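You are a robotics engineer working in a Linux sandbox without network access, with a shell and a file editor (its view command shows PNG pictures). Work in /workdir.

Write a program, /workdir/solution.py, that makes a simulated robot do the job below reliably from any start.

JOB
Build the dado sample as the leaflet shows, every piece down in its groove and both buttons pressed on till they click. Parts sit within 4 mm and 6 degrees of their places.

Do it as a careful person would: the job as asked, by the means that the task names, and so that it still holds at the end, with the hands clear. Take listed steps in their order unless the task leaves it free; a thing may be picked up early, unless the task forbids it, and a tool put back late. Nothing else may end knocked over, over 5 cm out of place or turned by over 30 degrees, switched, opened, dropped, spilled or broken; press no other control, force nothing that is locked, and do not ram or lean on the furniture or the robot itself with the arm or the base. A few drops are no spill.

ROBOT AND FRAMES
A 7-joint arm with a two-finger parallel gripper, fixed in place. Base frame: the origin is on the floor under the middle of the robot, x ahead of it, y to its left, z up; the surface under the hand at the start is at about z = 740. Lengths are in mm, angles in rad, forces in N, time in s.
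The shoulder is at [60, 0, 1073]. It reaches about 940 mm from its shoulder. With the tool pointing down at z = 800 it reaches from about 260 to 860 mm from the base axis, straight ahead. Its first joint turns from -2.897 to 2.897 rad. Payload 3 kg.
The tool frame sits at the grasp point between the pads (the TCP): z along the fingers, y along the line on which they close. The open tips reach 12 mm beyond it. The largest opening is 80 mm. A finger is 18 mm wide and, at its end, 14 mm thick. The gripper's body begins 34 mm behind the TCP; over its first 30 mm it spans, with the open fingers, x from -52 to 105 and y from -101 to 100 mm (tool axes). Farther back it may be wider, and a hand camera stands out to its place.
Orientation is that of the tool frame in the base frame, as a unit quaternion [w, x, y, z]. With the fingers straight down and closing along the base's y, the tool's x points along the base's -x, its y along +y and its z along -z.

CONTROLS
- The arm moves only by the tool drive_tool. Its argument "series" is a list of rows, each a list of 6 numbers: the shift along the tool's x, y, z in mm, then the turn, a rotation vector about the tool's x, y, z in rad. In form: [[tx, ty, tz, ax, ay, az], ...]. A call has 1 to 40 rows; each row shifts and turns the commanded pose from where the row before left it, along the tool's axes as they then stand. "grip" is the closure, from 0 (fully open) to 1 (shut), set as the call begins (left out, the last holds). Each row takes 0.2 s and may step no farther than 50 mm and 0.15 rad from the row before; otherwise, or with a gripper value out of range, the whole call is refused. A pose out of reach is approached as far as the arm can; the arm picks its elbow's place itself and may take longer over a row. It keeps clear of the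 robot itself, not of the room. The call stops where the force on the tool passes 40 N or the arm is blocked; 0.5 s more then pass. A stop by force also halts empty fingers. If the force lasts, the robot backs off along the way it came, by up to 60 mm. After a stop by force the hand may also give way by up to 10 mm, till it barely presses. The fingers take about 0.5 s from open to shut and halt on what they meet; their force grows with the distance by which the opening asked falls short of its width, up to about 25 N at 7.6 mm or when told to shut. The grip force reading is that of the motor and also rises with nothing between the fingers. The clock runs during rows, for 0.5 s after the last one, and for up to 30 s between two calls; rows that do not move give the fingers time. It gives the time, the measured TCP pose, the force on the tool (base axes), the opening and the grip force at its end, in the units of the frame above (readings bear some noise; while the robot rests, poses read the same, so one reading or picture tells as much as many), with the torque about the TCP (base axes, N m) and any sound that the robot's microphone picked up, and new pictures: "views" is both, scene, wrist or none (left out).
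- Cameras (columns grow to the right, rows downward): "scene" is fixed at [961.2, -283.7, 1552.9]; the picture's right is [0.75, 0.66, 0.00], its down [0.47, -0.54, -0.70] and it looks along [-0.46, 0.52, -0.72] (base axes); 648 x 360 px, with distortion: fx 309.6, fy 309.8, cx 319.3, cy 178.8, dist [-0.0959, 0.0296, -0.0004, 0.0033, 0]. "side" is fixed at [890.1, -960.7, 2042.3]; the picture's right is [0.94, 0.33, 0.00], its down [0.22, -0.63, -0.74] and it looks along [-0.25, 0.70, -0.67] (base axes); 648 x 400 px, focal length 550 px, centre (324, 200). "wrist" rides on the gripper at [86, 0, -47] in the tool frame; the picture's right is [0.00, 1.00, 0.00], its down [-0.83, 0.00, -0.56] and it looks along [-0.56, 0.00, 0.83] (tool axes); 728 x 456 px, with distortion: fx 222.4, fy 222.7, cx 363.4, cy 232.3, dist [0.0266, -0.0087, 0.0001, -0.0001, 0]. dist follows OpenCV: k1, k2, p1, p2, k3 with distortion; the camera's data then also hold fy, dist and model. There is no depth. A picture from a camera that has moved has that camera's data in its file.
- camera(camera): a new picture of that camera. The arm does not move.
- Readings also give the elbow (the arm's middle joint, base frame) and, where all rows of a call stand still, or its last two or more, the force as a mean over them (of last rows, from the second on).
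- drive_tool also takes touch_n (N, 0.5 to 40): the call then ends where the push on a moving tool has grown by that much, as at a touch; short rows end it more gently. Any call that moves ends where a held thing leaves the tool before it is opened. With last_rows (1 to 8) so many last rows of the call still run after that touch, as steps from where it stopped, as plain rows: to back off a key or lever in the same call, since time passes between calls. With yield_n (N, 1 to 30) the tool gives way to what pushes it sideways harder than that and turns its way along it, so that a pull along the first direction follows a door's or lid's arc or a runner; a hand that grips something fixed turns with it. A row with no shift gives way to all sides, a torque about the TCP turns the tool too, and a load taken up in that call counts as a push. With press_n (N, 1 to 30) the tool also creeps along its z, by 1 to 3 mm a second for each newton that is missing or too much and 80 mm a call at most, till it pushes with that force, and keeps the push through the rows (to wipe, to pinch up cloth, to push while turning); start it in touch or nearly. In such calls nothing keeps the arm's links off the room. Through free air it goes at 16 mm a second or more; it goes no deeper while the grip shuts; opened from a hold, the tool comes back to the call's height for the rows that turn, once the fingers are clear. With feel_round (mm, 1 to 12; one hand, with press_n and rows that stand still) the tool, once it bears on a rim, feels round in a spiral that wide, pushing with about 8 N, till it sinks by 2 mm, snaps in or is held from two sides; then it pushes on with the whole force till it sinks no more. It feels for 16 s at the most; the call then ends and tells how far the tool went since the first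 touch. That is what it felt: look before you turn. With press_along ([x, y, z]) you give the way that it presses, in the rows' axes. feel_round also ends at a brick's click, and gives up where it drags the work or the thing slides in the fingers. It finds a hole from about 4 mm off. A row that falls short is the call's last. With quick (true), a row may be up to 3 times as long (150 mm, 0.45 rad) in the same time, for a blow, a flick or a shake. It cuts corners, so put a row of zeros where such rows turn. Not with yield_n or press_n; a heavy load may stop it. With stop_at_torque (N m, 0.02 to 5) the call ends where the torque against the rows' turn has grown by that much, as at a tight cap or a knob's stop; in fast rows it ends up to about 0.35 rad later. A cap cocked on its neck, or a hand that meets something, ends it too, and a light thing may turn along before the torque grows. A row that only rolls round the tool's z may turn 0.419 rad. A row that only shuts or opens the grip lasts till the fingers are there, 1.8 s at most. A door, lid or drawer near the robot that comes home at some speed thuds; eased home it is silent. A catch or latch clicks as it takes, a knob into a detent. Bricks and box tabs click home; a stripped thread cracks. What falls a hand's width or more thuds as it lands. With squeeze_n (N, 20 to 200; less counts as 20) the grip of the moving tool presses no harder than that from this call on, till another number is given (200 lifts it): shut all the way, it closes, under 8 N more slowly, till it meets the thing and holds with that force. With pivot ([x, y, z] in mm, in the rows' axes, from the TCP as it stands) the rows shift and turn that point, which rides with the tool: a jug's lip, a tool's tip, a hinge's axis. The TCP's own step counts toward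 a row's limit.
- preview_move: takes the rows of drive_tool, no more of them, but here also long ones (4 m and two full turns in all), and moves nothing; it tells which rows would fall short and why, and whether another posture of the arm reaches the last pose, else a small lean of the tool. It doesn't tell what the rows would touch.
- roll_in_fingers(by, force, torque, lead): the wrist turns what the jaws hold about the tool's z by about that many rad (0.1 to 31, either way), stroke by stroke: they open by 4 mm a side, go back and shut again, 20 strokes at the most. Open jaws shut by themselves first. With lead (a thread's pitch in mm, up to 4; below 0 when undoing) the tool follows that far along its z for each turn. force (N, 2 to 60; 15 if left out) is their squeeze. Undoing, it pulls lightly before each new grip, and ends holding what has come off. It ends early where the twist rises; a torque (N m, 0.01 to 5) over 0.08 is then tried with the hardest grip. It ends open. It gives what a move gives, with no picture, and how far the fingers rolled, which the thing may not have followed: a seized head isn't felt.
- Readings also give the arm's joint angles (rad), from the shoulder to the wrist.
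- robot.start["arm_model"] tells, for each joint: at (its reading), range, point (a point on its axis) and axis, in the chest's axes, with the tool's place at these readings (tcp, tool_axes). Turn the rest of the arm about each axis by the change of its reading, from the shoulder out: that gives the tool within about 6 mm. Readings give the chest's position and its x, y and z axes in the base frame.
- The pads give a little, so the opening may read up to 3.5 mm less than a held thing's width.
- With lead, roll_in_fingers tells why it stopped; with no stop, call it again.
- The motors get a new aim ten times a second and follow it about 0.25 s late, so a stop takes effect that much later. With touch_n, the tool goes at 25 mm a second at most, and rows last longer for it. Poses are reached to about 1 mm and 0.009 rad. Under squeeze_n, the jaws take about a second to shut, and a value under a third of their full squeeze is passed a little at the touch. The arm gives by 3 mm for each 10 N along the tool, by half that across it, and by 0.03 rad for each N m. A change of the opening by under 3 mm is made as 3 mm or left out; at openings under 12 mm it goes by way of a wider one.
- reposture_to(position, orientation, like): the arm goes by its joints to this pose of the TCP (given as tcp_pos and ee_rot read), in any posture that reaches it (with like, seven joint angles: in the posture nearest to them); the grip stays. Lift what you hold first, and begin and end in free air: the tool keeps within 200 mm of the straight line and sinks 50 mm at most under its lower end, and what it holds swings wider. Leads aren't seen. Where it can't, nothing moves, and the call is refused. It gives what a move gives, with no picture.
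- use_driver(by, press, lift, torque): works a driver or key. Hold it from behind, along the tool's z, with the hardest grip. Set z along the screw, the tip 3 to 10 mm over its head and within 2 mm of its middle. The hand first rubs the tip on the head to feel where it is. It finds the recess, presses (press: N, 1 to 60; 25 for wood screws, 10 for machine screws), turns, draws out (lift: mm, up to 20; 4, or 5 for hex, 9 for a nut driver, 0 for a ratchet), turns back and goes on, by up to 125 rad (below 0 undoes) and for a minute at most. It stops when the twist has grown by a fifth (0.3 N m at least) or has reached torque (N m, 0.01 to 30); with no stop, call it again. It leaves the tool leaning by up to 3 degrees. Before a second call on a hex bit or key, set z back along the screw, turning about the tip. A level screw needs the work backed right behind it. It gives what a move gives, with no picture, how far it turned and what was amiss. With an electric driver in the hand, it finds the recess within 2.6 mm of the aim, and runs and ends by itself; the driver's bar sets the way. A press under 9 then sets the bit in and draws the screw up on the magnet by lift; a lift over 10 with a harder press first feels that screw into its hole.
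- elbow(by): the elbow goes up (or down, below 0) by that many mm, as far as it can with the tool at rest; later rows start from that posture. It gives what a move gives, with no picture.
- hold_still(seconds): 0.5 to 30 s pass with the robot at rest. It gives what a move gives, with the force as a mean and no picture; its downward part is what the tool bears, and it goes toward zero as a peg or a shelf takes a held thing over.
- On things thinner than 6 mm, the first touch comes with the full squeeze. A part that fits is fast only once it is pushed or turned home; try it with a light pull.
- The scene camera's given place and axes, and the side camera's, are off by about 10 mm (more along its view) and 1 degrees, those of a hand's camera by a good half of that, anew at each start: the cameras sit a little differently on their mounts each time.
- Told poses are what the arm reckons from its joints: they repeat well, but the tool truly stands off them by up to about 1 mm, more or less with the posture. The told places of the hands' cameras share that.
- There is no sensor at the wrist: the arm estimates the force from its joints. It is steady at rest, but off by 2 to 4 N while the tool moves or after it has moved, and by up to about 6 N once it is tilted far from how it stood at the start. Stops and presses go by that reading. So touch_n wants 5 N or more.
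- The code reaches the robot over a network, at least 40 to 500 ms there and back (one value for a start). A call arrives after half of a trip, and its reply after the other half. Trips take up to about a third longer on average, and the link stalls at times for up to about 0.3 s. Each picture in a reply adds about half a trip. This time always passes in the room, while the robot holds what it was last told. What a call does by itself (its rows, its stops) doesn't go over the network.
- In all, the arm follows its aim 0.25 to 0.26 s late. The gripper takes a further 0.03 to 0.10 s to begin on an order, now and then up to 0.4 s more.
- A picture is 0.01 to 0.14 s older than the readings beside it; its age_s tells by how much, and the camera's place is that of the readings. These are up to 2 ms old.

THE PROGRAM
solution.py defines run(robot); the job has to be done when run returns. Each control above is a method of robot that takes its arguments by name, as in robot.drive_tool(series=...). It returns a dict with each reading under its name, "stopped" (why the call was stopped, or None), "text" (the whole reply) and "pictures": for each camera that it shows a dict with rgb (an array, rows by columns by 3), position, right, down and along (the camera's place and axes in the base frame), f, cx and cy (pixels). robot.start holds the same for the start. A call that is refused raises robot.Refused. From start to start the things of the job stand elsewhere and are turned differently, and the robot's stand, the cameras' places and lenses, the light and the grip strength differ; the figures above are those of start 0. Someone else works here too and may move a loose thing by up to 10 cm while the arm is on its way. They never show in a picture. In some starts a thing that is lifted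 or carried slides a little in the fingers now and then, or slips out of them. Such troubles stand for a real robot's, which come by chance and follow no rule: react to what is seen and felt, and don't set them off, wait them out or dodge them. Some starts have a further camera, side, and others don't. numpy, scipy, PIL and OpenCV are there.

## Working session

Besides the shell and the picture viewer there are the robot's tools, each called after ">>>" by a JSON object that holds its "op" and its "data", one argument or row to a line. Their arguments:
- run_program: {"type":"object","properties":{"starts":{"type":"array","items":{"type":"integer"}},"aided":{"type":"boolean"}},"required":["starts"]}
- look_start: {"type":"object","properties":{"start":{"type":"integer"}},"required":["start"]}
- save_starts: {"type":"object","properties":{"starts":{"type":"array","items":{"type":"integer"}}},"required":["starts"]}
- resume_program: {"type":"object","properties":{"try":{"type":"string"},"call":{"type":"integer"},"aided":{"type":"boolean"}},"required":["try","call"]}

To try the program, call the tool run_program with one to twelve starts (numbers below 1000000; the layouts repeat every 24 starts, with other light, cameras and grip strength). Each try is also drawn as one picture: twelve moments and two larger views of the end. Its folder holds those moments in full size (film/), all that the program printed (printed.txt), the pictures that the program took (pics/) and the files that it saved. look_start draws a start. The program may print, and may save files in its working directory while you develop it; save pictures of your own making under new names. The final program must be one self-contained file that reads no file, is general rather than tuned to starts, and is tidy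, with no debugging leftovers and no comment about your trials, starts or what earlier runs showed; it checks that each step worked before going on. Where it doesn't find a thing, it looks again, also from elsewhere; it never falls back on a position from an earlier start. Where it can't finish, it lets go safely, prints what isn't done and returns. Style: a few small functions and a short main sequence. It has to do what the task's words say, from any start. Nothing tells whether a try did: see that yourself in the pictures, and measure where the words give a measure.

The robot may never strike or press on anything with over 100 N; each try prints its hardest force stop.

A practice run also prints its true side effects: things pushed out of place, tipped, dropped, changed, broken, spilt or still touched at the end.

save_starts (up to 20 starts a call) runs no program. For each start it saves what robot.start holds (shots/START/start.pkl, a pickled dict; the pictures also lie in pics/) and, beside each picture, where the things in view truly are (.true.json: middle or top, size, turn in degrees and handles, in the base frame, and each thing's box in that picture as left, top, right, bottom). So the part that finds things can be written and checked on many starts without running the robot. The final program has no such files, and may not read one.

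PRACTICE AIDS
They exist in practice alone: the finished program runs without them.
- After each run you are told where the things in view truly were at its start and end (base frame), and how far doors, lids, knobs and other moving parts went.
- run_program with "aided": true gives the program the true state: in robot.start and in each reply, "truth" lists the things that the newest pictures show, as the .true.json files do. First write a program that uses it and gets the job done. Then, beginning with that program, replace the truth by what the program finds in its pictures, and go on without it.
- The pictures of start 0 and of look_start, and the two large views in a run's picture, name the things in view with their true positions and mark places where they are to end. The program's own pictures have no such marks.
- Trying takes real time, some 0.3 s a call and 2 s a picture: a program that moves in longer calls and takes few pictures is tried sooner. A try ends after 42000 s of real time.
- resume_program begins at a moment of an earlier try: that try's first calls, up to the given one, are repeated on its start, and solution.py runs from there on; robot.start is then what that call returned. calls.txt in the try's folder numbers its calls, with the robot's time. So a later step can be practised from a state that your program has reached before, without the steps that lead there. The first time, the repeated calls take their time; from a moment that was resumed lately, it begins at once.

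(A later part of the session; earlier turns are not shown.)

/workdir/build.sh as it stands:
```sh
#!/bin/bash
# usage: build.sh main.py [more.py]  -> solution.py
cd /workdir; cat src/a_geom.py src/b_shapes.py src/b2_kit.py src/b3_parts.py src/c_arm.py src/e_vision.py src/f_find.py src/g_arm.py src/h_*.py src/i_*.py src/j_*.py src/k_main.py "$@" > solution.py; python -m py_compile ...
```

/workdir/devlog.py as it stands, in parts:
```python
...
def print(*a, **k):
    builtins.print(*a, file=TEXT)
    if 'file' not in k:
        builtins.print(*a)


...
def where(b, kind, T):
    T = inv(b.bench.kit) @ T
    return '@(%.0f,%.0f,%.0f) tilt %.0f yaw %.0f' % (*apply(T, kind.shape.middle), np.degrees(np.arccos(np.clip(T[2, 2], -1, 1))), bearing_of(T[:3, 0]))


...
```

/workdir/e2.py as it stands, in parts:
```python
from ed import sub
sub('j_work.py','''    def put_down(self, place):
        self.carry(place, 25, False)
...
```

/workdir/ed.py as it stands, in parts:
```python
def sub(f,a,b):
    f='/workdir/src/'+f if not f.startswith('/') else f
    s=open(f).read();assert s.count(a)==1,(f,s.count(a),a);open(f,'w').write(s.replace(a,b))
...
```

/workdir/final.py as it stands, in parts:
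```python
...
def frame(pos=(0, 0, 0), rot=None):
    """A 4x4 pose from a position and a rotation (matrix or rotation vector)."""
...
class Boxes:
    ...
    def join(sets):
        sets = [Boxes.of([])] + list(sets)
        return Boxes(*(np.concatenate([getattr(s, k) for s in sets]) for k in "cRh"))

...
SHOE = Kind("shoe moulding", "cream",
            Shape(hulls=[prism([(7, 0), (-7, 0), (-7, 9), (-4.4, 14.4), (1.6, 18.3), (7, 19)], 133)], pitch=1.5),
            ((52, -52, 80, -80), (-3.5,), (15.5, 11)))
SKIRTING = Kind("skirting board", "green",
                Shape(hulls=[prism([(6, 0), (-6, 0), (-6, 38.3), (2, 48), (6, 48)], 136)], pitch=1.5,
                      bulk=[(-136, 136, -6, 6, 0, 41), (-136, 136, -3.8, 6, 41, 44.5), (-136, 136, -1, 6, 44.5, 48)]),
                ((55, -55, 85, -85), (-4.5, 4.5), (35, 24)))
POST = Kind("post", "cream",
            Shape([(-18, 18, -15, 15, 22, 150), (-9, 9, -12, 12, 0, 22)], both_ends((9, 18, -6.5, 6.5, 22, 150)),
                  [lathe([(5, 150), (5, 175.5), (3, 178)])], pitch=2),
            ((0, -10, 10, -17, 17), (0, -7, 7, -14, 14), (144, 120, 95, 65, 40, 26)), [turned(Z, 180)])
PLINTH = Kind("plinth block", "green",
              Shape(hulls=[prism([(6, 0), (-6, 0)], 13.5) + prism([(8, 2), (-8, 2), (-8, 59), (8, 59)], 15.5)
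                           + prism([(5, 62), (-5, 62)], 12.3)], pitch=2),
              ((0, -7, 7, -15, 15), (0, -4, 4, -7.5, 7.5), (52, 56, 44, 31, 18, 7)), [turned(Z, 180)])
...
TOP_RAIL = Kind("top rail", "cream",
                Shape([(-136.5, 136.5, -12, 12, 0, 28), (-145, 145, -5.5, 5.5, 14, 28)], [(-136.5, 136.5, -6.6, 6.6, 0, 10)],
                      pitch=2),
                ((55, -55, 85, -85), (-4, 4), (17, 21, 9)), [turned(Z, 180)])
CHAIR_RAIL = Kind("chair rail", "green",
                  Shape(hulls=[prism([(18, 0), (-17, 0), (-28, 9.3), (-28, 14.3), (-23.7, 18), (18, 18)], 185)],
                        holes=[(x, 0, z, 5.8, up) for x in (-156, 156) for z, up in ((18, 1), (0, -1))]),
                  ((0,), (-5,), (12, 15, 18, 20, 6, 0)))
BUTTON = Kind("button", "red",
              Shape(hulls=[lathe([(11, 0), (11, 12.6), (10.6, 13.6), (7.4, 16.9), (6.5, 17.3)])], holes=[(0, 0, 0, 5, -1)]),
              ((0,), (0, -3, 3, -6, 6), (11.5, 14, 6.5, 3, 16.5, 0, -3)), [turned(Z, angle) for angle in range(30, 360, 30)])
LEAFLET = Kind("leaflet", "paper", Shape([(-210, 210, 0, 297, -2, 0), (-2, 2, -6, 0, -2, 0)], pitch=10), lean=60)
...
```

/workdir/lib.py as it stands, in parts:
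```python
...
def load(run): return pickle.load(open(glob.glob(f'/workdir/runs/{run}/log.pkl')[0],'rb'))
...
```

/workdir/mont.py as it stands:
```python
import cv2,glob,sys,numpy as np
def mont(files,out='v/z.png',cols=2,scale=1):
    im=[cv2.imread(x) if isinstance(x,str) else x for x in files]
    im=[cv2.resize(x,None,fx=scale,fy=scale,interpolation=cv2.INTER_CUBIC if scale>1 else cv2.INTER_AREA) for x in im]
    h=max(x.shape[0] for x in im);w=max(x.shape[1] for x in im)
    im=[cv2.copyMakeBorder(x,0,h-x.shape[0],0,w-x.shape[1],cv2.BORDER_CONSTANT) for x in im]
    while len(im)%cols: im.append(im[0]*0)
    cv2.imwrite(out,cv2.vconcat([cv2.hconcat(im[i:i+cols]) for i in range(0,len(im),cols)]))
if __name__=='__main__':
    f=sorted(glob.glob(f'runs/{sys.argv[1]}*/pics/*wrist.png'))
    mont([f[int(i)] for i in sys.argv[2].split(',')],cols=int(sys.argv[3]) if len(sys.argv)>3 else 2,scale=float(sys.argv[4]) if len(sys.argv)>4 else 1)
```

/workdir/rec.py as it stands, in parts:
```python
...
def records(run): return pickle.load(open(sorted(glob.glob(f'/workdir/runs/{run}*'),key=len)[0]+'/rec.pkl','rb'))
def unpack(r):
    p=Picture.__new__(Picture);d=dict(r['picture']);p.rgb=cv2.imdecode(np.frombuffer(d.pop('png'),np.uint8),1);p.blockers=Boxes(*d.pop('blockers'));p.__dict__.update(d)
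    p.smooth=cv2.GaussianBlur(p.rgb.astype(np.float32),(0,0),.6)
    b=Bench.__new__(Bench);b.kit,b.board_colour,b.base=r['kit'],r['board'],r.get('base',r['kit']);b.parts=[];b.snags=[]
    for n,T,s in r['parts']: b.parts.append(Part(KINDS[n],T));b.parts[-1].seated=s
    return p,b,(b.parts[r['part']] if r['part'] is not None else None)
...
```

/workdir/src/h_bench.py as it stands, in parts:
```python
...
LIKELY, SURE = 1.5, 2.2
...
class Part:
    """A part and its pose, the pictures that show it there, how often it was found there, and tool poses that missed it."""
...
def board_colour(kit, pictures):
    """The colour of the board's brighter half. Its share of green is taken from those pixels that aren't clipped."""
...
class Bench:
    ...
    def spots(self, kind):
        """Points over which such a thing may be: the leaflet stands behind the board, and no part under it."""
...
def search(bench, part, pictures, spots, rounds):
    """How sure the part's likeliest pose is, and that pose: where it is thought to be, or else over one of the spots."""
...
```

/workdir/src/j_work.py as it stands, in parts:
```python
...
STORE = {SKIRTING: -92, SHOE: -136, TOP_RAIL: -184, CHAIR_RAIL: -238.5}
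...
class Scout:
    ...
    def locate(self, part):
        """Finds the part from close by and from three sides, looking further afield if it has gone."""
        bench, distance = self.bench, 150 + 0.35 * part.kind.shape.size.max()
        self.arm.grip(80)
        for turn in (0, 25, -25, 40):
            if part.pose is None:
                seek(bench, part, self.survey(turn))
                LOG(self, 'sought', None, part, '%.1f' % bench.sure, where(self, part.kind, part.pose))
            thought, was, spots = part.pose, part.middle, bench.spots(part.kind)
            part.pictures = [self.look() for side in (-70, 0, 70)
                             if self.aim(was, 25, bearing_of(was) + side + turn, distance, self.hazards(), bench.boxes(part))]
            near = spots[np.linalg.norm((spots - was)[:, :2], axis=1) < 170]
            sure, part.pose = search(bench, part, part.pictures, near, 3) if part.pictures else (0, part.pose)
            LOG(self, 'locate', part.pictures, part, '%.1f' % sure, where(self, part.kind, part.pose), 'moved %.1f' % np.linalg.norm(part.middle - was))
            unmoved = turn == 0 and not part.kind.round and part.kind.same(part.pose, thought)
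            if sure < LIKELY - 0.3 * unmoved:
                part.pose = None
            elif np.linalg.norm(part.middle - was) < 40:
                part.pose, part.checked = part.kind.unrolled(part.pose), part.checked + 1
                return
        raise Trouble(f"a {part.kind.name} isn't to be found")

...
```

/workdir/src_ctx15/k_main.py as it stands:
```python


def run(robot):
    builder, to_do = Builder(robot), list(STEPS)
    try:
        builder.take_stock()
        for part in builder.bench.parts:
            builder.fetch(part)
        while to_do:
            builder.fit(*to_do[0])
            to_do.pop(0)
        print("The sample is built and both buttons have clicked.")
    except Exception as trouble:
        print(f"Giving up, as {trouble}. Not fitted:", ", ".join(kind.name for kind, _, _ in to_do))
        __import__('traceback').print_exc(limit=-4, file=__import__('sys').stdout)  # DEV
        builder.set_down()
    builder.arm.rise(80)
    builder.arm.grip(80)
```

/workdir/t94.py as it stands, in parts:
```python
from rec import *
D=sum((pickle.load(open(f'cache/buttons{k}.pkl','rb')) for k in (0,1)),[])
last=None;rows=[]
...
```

```bash
cd /workdir; export OMP_NUM_THREADS=1; cat /tmp/bash_jobs.1000/c6b5bb28b721/stdout; cat > t95.py <<'E'
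from lib import *
D=sum((pickle.load(open(f'cache/buttons{k}.pkl','rb')) for k in (0,1)),[])
def fmt(r): return '%.1f@%s c%.2f e%.2f sh%.2f g%.0f v%.1f'%(r['s'],r['at'].round().astype(int),r['col'],r['edge'],r['shown'],r['gap'],r['views'])
B,O=[],[]
for d in D:
    rows=sorted(d['rows'],key=lambda r:-r['s']);best=rows[0]
    other=[r for r in rows if np.linalg.norm(r['at']-best['at'])>25];B.append(best['s']);O+=[r['s'] for r in other[:1]]
    if best['s']<1.75 or other and other[0]['s']>.8:
        print(d['run'].replace('_start','_'),d['n'],d['k'],'*' if np.linalg.norm(best['at']-d['logged'])>6 else ' ',fmt(best),'||',other and fmt(other[0]))
print(len(D),np.percentile(B,(10,25,50,90)),np.percentile(O,(50,90,99)))
E
python t95.py
```

```text
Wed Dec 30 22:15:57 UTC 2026
030_13 114 3 * 1.7@[ 260 -202   25] c0.35 e0.31 sh0.25 g-1 v3.0 || -0.7@[269 -77  11] c-0.15 e0.06 sh0.10 g-6 v1.7
030_13 117 3 * 1.7@[ 260 -202   27] c0.54 e0.27 sh0.24 g1 v3.0 || -0.8@[ 272 -135    5] c-0.28 e0.10 sh0.27 g-7 v1.6
030_13 120 3 * -0.6@[-617  132  -12] c-0.76 e0.40 sh0.21 g-1 v2.8 || -0.7@[-430  -16   -2] c-0.86 e0.72 sh0.16 g-6 v0.8
030_13 123 3 * 1.6@[ 258 -200   25] c0.36 e0.30 sh0.22 g-1 v3.0 || -0.9@[ 262 -135    5] c-0.28 e0.10 sh0.24 g-7 v1.5
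030_13 128 3 * -1.3@[-608   94    7] c-0.99 e0.49 sh0.11 g8 v3.0 || -1.5@[-608   52    9] c-1.00 e0.47 sh0.14 g9 v3.0
030_13 134 3 * -0.7@[-615  150   -4] c-0.73 e0.31 sh0.19 g-2 v3.0 || -0.9@[-614  -16   -2] c-0.80 e0.35 sh0.17 g-0 v1.0
030_13 142 3 * -1.4@[-607   54    8] c-1.00 e0.50 sh0.11 g9 v3.0 || -1.8@[-615   -4   -5] c-0.91 e0.16 sh0.16 g-0 v2.0
030_13 148 3   1.7@[ 261 -200   26] c0.39 e0.24 sh0.36 g-1 v3.0 || -1.2@[ 255 -137    9] c-0.36 e0.18 sh0.23 g-8 v2.0
032_35 14 3   3.1@[309  93  -3] c0.27 e0.54 sh0.59 g-0 v3.0 || 0.8@[303 221 103] c-0.18 e0.62 sh0.27 g104 v2.0
032_35 24 3   3.2@[305 181  -3] c0.38 e0.55 sh0.58 g-0 v3.0 || 0.8@[317 251  95] c-0.11 e0.56 sh0.20 g93 v1.0
032_35 178 3   3.3@[304 181  -3] c0.35 e0.59 sh0.59 g-0 v3.0 || 0.9@[268 207 133] c-0.23 e0.70 sh0.29 g131 v2.0
030_1 13 3   3.6@[388  96  -3] c0.59 e0.56 sh0.65 g0 v3.0 || 1.0@[304 239 129] c-0.01 e0.55 sh0.25 g130 v1.0
038_37 132 3   2.2@[  -8 -159   11] c0.63 e0.34 sh0.27 g0 v3.0 || 1.0@[   6 -340    7] c0.11 e0.33 sh0.15 g10 v1.0
038_37 137 3   1.7@[ 264 -200   27] c0.39 e0.31 sh0.21 g-1 v3.0 || -2.7@[272 -82  11] c-0.65 e-0.09 sh0.15 g-7 v1.6
040_59 192 3 * 1.7@[  -6 -154   11] c0.78 e0.17 sh0.20 g-0 v2.9 || -0.0@[-153  -59   14] c-0.80 e0.73 sh0.17 g-4 v2.7
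040_59 198 3 * 2.6@[  -5 -154   11] c0.75 e0.42 sh0.29 g0 v3.0 || 1.1@[ 69 -61  38] c-0.64 e0.83 sh0.21 g-1 v1.8
040_59 204 3   2.8@[  -5 -155   10] c0.66 e0.52 sh0.40 g-1 v3.0 || 0.8@[ 66 -60  36] c-0.53 e0.66 sh0.16 g-2 v1.0
040_59 222 3 * 1.6@[ 270 -139   18] c0.36 e0.46 sh0.19 g-4 v2.9 || -1.1@[129  17 185] c-0.56 e0.07 sh0.11 g-1 v0.9
040_59 225 3 * -0.3@[100  -1 188] c-0.43 e0.20 sh0.12 g3 v1.0 || -0.5@[151  21 183] c-0.36 e0.06 sh0.12 g-2 v0.9
040_59 228 3 * 0.9@[284 291 124] c-0.15 e0.59 sh0.27 g122 v3.0 || 0.6@[335 271 110] c-0.35 e0.73 sh0.28 g111 v3.0
040_59 231 3 * -0.4@[243 304 114] c-0.37 e0.43 sh0.22 g113 v3.0 || -0.5@[312 287  83] c-0.51 e0.47 sh0.26 g82 v3.0
040_59 234 3   0.7@[266 216 142] c-0.34 e0.74 sh0.19 g140 v3.0 || 0.6@[242 286 115] c-0.27 e0.62 sh0.27 g114 v3.0
040_59 237 3 * 0.3@[260 252 132] c-0.42 e0.69 sh0.22 g131 v3.0 || -0.4@[322 278  99] c-0.39 e0.44 sh0.24 g100 v3.0
040_59 240 3 * 0.4@[245 292 115] c-0.25 e0.55 sh0.22 g113 v3.0 || 0.2@[259 240 134] c-0.42 e0.66 sh0.20 g135 v3.0
040_59 243 3   0.4@[279 275 117] c-0.35 e0.63 sh0.29 g118 v3.0 || -0.2@[214 284 132] c-0.34 e0.44 sh0.20 g131 v3.0
040_59 246 3 * 0.2@[248 312 103] c-0.27 e0.55 sh0.21 g102 v3.0 || -0.1@[248 220 156] c-0.54 e0.63 sh0.30 g149 v3.0
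040_59 249 3 * 0.4@[271 251 131] c-0.34 e0.65 sh0.19 g132 v3.0 || 0.1@[307 289  79] c-0.42 e0.64 sh0.24 g77 v3.0
040_59 252 3 * 0.7@[244 284 119] c-0.28 e0.67 sh0.24 g117 v3.0 || 0.1@[289 272 109] c-0.46 e0.67 sh0.22 g110 v3.0
040_59 255 3 * 0.3@[279 275 118] c-0.42 e0.65 sh0.30 g118 v3.0 || -0.1@[220 258 160] c-0.37 e0.51 sh0.23 g158 v3.0
225 [1.75 2.28 2.82 3.3 ] [-0.73  0.47  0.96]
```

```bash
cd /workdir; export OMP_NUM_THREADS=1; python - <<'E'
from ed import sub
sub('j_work.py','''            unmoved = turn == 0 and not part.kind.round and part.kind.same(part.pose, thought)
            if sure < LIKELY - 0.3 * unmoved:''','''            unmoved = turn == 0 and part.kind.same(part.pose, thought, *(10, 180) * part.kind.round)
            if sure < LIKELY - 0.3 * unmoved:''')
E
grep -n "unmoved" src/j_work.py
cat > t96.py <<'E'
# whole stock on recorded surveys with today's board colour:  python t96.py HALF
from rec import *
for d in sorted(glob.glob('runs/03[89]_start*')+glob.glob('runs/040_start*'))[int(sys.argv[1])::2]:
    run=d[5:];R=records(run);S=[r for r in R if r['tag']=='survey'];S=[r for r in S if r['t']==S[0]['t']]
    P=[unpack(r)[0] for r in S];_,old,_=unpack(S[0]);_,b,_=unpack(S[0]);B=type('B',(),dict(bench=b));b.board_colour=board_colour(b.kit,P)
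    b.parts=b.parts[:8];t0=time.time();out=[]
    for kind in (LEAFLET, CHAIR_RAIL, SKIRTING, TOP_RAIL, SHOE, POST, POST, PLINTH, PLINTH, BUTTON, BUTTON):
        part = Part(kind, b.kit @ frame(STORE[kind] * Y) if kind in STORE else None)
        sure, part.pose = search(b, part, P, b.spots(kind), 4);b.parts.append(part)
        same=any(kind.same(q.pose,part.pose,6,12) for q in old.parts if q.kind is kind and q.pose is not None)
        out.append('%s%.1f'%(kind.name[:2],sure)+('' if same else where(B,kind,part.pose)))
    print(run[4:],'%.0fs'%(time.time()-t0),' '.join(out),'| old',' '.join(l.split('@')[0].split()[-1] for l in open(d+'/log.txt') if ' stock ' in l),flush=True)
E
(timeout 3000 python t96.py 0 > o1.txt 2>&1 &) ; (timeout 3000 python t96.py 1 > o2.txt 2>&1 &); sleep 570; cat o1.txt o2.txt
```

```text
131:            unmoved = turn == 0 and part.kind.same(part.pose, thought, *(10, 180) * part.kind.round)
132:            if sure < LIKELY - 0.3 * unmoved:
start24 39s le2.4 ch3.2 sk3.0 to2.3 sh2.7 po3.0 po2.4 pl3.1 pl2.7 bu2.9 bu2.7 | old 2.4 3.0 3.2 2.3 2.6 3.0 2.4 3.1 2.7 2.8 2.5
start28 106s le2.5 ch2.9 sk2.4 to2.0 sh2.2 po2.4@(-518,-73,6) tilt 90 yaw 49 po1.7 pl2.6 pl2.5 bu2.3 bu2.1 | old 2.5 2.5 2.9 1.9 2.1 2.7 1.6 2.6 2.5 2.1 2.0
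start31 60s le2.5 ch3.3 sk2.9 to2.0 sh2.4 po2.5 po2.4 pl2.9 pl2.8 bu2.4 bu2.3 | old 2.5 2.9 3.3 2.0 2.4 2.5 2.4 2.9 2.8 2.3 2.3
start36 36s le2.5 ch3.2 sk3.0 to2.2 sh2.6 po2.7 po2.3 pl2.8 pl2.6 bu2.4 bu2.3 | old 2.5 3.0 3.2 2.2 2.6 2.7 2.3 2.9 2.6 2.3 2.5
start38 50s le2.3 ch3.3 sk3.0 to2.2 sh2.6 po3.1 po2.8 pl3.0 pl2.6 bu2.3 bu2.4 | old 2.3 3.0 3.3 2.2 2.6 3.1 2.8 3.0 2.6 2.3 2.2
start43 44s le2.5 ch3.3 sk3.0 to2.2 sh2.6 po2.6 po2.3 pl3.3 pl3.0 bu2.8 bu2.7 | old 2.5 3.0 3.3 2.2 2.6 2.6 2.3 3.3 3.0 2.7 2.6
start39 57s le2.8 ch3.2 sk3.2 to2.2 sh2.6 po3.1 po2.8 pl3.1 pl3.0 bu3.1 bu2.8 | old 2.8 3.2 3.2 2.3 2.7 3.1 2.8 3.1 3.0 2.9 2.6
start44 67s le2.3 ch3.3 sk3.0 to2.3 sh2.6 po3.2 po2.2 pl3.0 pl3.0 bu2.7 bu2.4 | old 2.2 2.9 3.3 2.3 2.6 3.2 2.2 3.0 2.9 2.7 2.4
start51 53s le2.4 ch3.3 sk2.9 to2.3 sh2.6 po2.3 po2.2 pl3.3 pl3.0 bu2.5 bu2.3 | old 2.4 2.9 3.4 2.2 2.6 2.2 2.0 3.3 3.0 2.3 2.1
start56 40s le2.4 ch3.0 sk3.1 to2.2 sh2.7 po3.3 po2.4 pl3.0 pl2.6 bu2.7 bu2.4 | old 2.4 3.0 2.9 2.2 2.7 3.3 2.4 2.9 2.6 2.7 2.4
start25 77s le2.3 ch3.0 sk3.0 to2.2 sh2.4 po2.9 po2.7 pl2.8 pl2.7 bu2.2 bu2.2 | old 2.3 3.0 3.0 2.1 2.4 2.9 2.7 2.8 2.7 2.0 2.1
start30 52s le2.3 ch2.9 sk2.7 to2.3 sh2.5 po2.6 po2.4 pl3.2 pl2.8 bu2.7 bu2.3 | old 2.3 2.7 2.9 2.3 2.5 2.6 2.4 3.2 2.7 2.7 2.4
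start33 43s le2.8 ch3.3 sk3.1 to2.2 sh2.6 po3.3 po2.8 pl3.5 pl3.2 bu2.6 bu2.4 | old 2.8 3.1 3.3 2.2 2.6 3.3 2.8 3.5 3.2 2.7 2.3
start37 63s le2.7 ch2.7 sk2.9 to2.2 sh2.6 po2.9 po2.7 pl3.1 pl2.9 bu3.0 bu2.2 | old 2.7 2.8 2.7 2.2 2.6 2.9 2.7 3.1 2.9 3.0 2.2
start42 38s le2.5 ch3.3 sk3.1 to2.3 sh2.8 po3.3 po2.8 pl3.0 pl2.9 bu3.0 bu2.9 | old 2.5 3.2 3.4 2.2 2.7 3.2 2.8 3.0 3.0 2.8 2.7
start45 46s le2.4 ch3.2 sk3.1 to2.2 sh2.7 po2.7 po2.6 pl2.7 pl2.2 bu2.3 bu2.4 | old 2.4 3.1 3.2 2.3 2.7 2.7 2.6 2.7 2.3 2.4 2.3
start41 48s le2.4 ch3.0 sk3.0 to2.2 sh2.6 po3.2 po2.4 pl2.8 pl2.8 bu2.7 bu2.4 | old 2.4 3.0 3.0 2.2 2.6 3.2 2.4 2.8 2.8 2.5 2.3
start50 66s le2.4 ch3.1 sk2.9 to2.2 sh2.4 po2.7 po2.6 pl2.9 pl2.8 bu2.5 bu2.3 | old 2.4 2.9 3.1 2.2 2.4 2.7 2.6 2.9 2.8 2.4 2.2
start53 41s le2.8 ch3.3 sk3.1 to2.3 sh2.7 po2.9 po2.4 pl3.0 pl3.0 bu2.9 bu2.5 | old 2.8 3.1 3.3 2.3 2.7 2.8 2.4 3.0 3.0 2.7 2.4
start58 41s le2.6 ch3.0 sk2.9 to2.4 sh2.8 po2.7 po2.7 pl3.5 pl3.0 bu2.6 bu2.6 | old 2.6 2.9 3.0 2.4 2.8 2.8 2.7 3.5 3.0 2.7 2.6
```

```bash
cd /workdir; export OMP_NUM_THREADS=1; python - <<'E'
from ed import sub
sub('j_work.py','''part.kind.same(part.pose, thought, *(10, 180) * part.kind.round)''','''part.kind.same(part.pose, thought, 6, 30)''')
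E
grep "post" runs/038_start28/log.txt | head -12 | cut -c1-150; grep "stock post" runs/040_start52/log.txt; while pgrep -f t96.py >/dev/null; do sleep 5; done; tail -n +11 o1.txt; tail -n +11 o2.txt
```

```text
 332   55    stock post 2.7 @(-543,-73,6) tilt 90 yaw 49
 380   55    stock post 1.6 @(186,-91,89) tilt 0 yaw -53
 477  104 #9 locate post 1.4 @(186,-91,89) tilt 0 yaw -53 moved 0.2
 554  161    sought post 1.6 @(186,-90,89) tilt 0 yaw -53
 584  203 #12 locate post 1.5 @(186,-91,89) tilt 0 yaw -53 moved 0.4
 722  356    plan post lean 0/0 gap 12.0/12.0 at [  0.   0. 147.] w36 @(-156,0,97) tilt 0 yaw -0
 734  369 #28 hover post 0.51 0.52 [0.0 -0.0 0.1|-0 -0 0]
 737  375    down post [0.2 0.1 -0.2|-1 -2 3] None 55.6
 739  377    grip post [0.1 -0.0 -0.3|1 -3 3] 35.9 30.0
 750  383 #29 held post 0.55 [0.3 -0.1 -0.2|0 2 -0] 0.59/0.56/0.55 0.43/0.10/0.39 0.59/0.55/0.55 1.0 [0.3 -0.1 -0.2|0 3 -0] base 0.38 [-0.0 -0.2 -0.0|
 760  393    peck post 38 [0. 0.] [-0.3 -0.1 40.6|-2 -3 5] -> [-0.3 0.4 27.4|-2 -3 5] 27.4 False
 763  393 #30 held post 0.57 [0.0 -0.0 -0.0|-0 0 -0] 0.63/0.61/0.57 0.58/0.46/0.52 0.64/0.63/0.58 0.3 [-0.1 -0.0 0.1|-0 2 -0] base 0.32 [0.1 -0.1 -0.0
 179   57    stock post 2.9 @(-545,-72,6) tilt 90 yaw -44
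 302   57    stock post 2.0 @(186,-91,89) tilt 0 yaw -53
start59 99s le2.1 ch3.0@(-56,-262,8) tilt 0 yaw 176 sk2.8@(-0,-92,24) tilt 0 yaw -0 to1.7 sh2.2 po2.7 po2.7 pl3.1 pl2.4 bu2.5 bu2.1 | old 2.0 2.5 0.3 1.7 1.9 2.6 2.5 3.0 2.3 2.7 2.2
start70 37s le2.7 ch3.1 sk2.9 to2.3 sh2.7 po3.1 po2.6 pl3.2 pl2.8 bu2.7 bu2.3 | old 2.7 2.9 3.1 2.3 2.8 3.1 2.6 3.2 2.8 2.5 2.2
start49 50s le2.4 ch3.0 sk2.9 to2.3 sh2.6 po2.8 po2.5 pl2.7 pl2.7 bu2.3 bu2.2 | old 2.4 3.0 2.8 2.3 2.6 2.8 2.5 2.7 2.7 2.4 2.1
start54 65s le2.3 ch3.1 sk2.9 to2.2 sh2.6 po2.6 po2.5 pl3.3 pl2.7 bu3.0 bu2.7 | old 2.3 3.1 2.7 2.2 2.6 2.6 2.4 3.3 2.4 3.1 3.0
start57 45s le2.4 ch3.2 sk3.0 to2.2 sh2.7 po3.2 po1.9 pl3.4 pl3.2 bu2.5 bu2.3 | old 2.4 3.2 3.0 2.2 2.7 3.2 2.5 3.4 3.2 2.3 2.2
start60 35s le2.5 ch3.3 sk3.2 to2.4 sh2.7 po2.7 po2.4 pl2.8 pl2.6 bu3.0 bu2.8 | old 2.5 3.3 3.2 2.4 2.7 2.7 2.4 2.8 2.6 2.8 2.7
start62 45s le2.2 ch3.3 sk3.2 to2.3 sh2.6 po3.2 po2.9 pl3.0 pl2.7 bu2.7 bu2.1 | old 2.2 3.3 3.2 2.3 2.6 3.3 2.9 3.0 2.7 2.5 2.1
start65 39s le2.4 ch3.3 sk3.0 to2.3 sh2.6 po3.3 po2.5 pl2.8 pl2.8 bu2.6 bu2.3 | old 2.4 3.3 3.0 2.3 2.6 3.3 2.5 2.8 2.8 2.5 2.1
start64 86s le2.1 ch3.3 sk2.8 to2.2 sh2.5 po2.7 po2.4 pl2.8 pl2.4 bu2.1 bu1.7 | old 2.1 2.8 3.3 2.2 2.5 2.7 2.3 2.8 2.4 2.0 1.5
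start71 47s le2.1 ch3.2 sk2.7 to2.2 sh2.4 po2.8 po2.3 pl2.7 pl2.4 bu2.7 bu2.2 | old 2.1 2.7 3.2 2.2 2.4 2.8 2.3 2.7 2.4 2.7 2.2
start52 59s le2.5 ch3.1 sk2.6 to2.2 sh2.5 po3.0 po2.0 pl2.8 pl2.6 bu2.7 bu2.4 | old 2.5 3.1 2.6 2.2 2.5 2.9 2.0 2.8 2.6 2.6 2.2
start55 39s le2.5 ch3.3 sk3.1 to2.3 sh2.7 po2.7 po2.4 pl2.9 pl2.8 bu2.7 bu2.3 | old 2.5 3.3 3.1 2.3 2.7 2.7 2.4 2.9 2.8 2.6 2.2
start59 93s le2.0 ch3.0 sk2.7 to1.6@(-0,-188,21) tilt 115 yaw -180 sh2.1 po2.7 po2.5 pl3.1 pl2.5 bu2.5 bu1.9 | old 1.9 2.9 2.1 1.5 2.0 2.6 2.0 2.8 2.3 2.8 2.3
start61 41s le2.5 ch2.8 sk3.0 to2.3 sh2.5 po3.0 po2.7 pl3.1 pl3.1 bu3.2 bu2.3 | old 2.5 2.7 3.0 2.3 2.5 3.0 2.7 3.1 3.1 3.2 2.3
start63 31s le2.7 ch3.2 sk2.8 to2.2 sh2.5 po2.9 po2.7 pl3.0 pl2.6 bu2.8 bu2.6 | old 2.7 3.2 2.8 2.2 2.5 2.9 2.7 3.1 2.6 2.8 2.5
start66 32s le2.3 ch3.3 sk3.1 to2.2 sh2.6 po2.8 po2.8 pl2.9 pl2.8 bu2.7 bu2.4 | old 2.3 3.3 3.1 2.2 2.6 2.8 2.7 2.9 2.8 2.6 2.2
```

```bash
cd /workdir && ls && cp -r src src_ctx16 && wc -l src/*.py
```

```text
__pycache__
build.sh
cache
cache_old
devlog.py
diag.py
diag2.py
e1.py
e2.py
e3.py
ed.py
f1.txt
f2.txt
fake.py
ffmt.sh
final.py
known.py
lib.py
mk0.py
mkfinal.py
mkres.py
mont.py
none.txt
o1.txt
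o2.txt
old
p1.txt
p2.txt
pics
rec.py
resume.py
runs
sh.py
shots
solution.py
src
src_c5
src_ctx10
src_ctx12
src_ctx13
src_ctx14
src_ctx15
src_ctx7
src_ctx8
src_ctx9
start0
t1.py
t10.py
t11.py
t12.py
t13.py
t14.py
t15.py
t16.py
t17.py
t18.py
t19.py
t2.py
t20.py
t21.py
t3.py
t30.py
t31.py
t32.py
t33.py
t34.py
t35.py
t4.py
t40.py
t41.py
t42.py
t43.py
t44.py
t45.py
t46.py
t47.py
t48.py
t49.py
t5.py
t50.py
t51.py
t52.py
t53.py
t54.py
t55.py
t56.py
t57.py
t58.py
t59.py
t6.py
t60.py
t61.py
t62.py
t63.py
t64.py
t65.py
t66.py
t67.py
t68.py
t69.py
t7.out
t7.py
t70.py
t71.py
t72.py
t73.py
t74.py
t75.py
t76.py
t77.py
t78.py
t79.py
t8.py
t80.py
t81.py
t82.py
t83.py
t84.py
t85.py
t86.py
t87.py
t88.py
t89.py
t9.py
t90.py
t91.py
t92.py
t93.py
t94.py
t95.py
t96.py
tab.py
tdrag.py
tmain.py
tmain_full.py
tprobe.py
tx.py
ty.py
v
   130 src/a_geom.py
    23 src/b2_kit.py
    90 src/b3_parts.py
    88 src/b_shapes.py
   102 src/c_arm.py
   179 src/e_vision.py
    29 src/f_find.py
   124 src/g_arm.py
   402 src/h_bench.py
   273 src/i_plan.py
   498 src/j_work.py
    18 src/k_main.py
  1956 total
```

```bash
cd /workdir && export OMP_NUM_THREADS=1 && ./build.sh devlog.py tmain.py && (python fake.py 0 $(seq 0 11) > f1.txt 2>&1 &) ; cd /workdir; export OMP_NUM_THREADS=1; timeout 570 python fake.py 0 $(seq 12 23) > f2.txt 2>&1; tail -15 f1.txt f2.txt
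```

```text
tail: option used in invalid context -- 1
```

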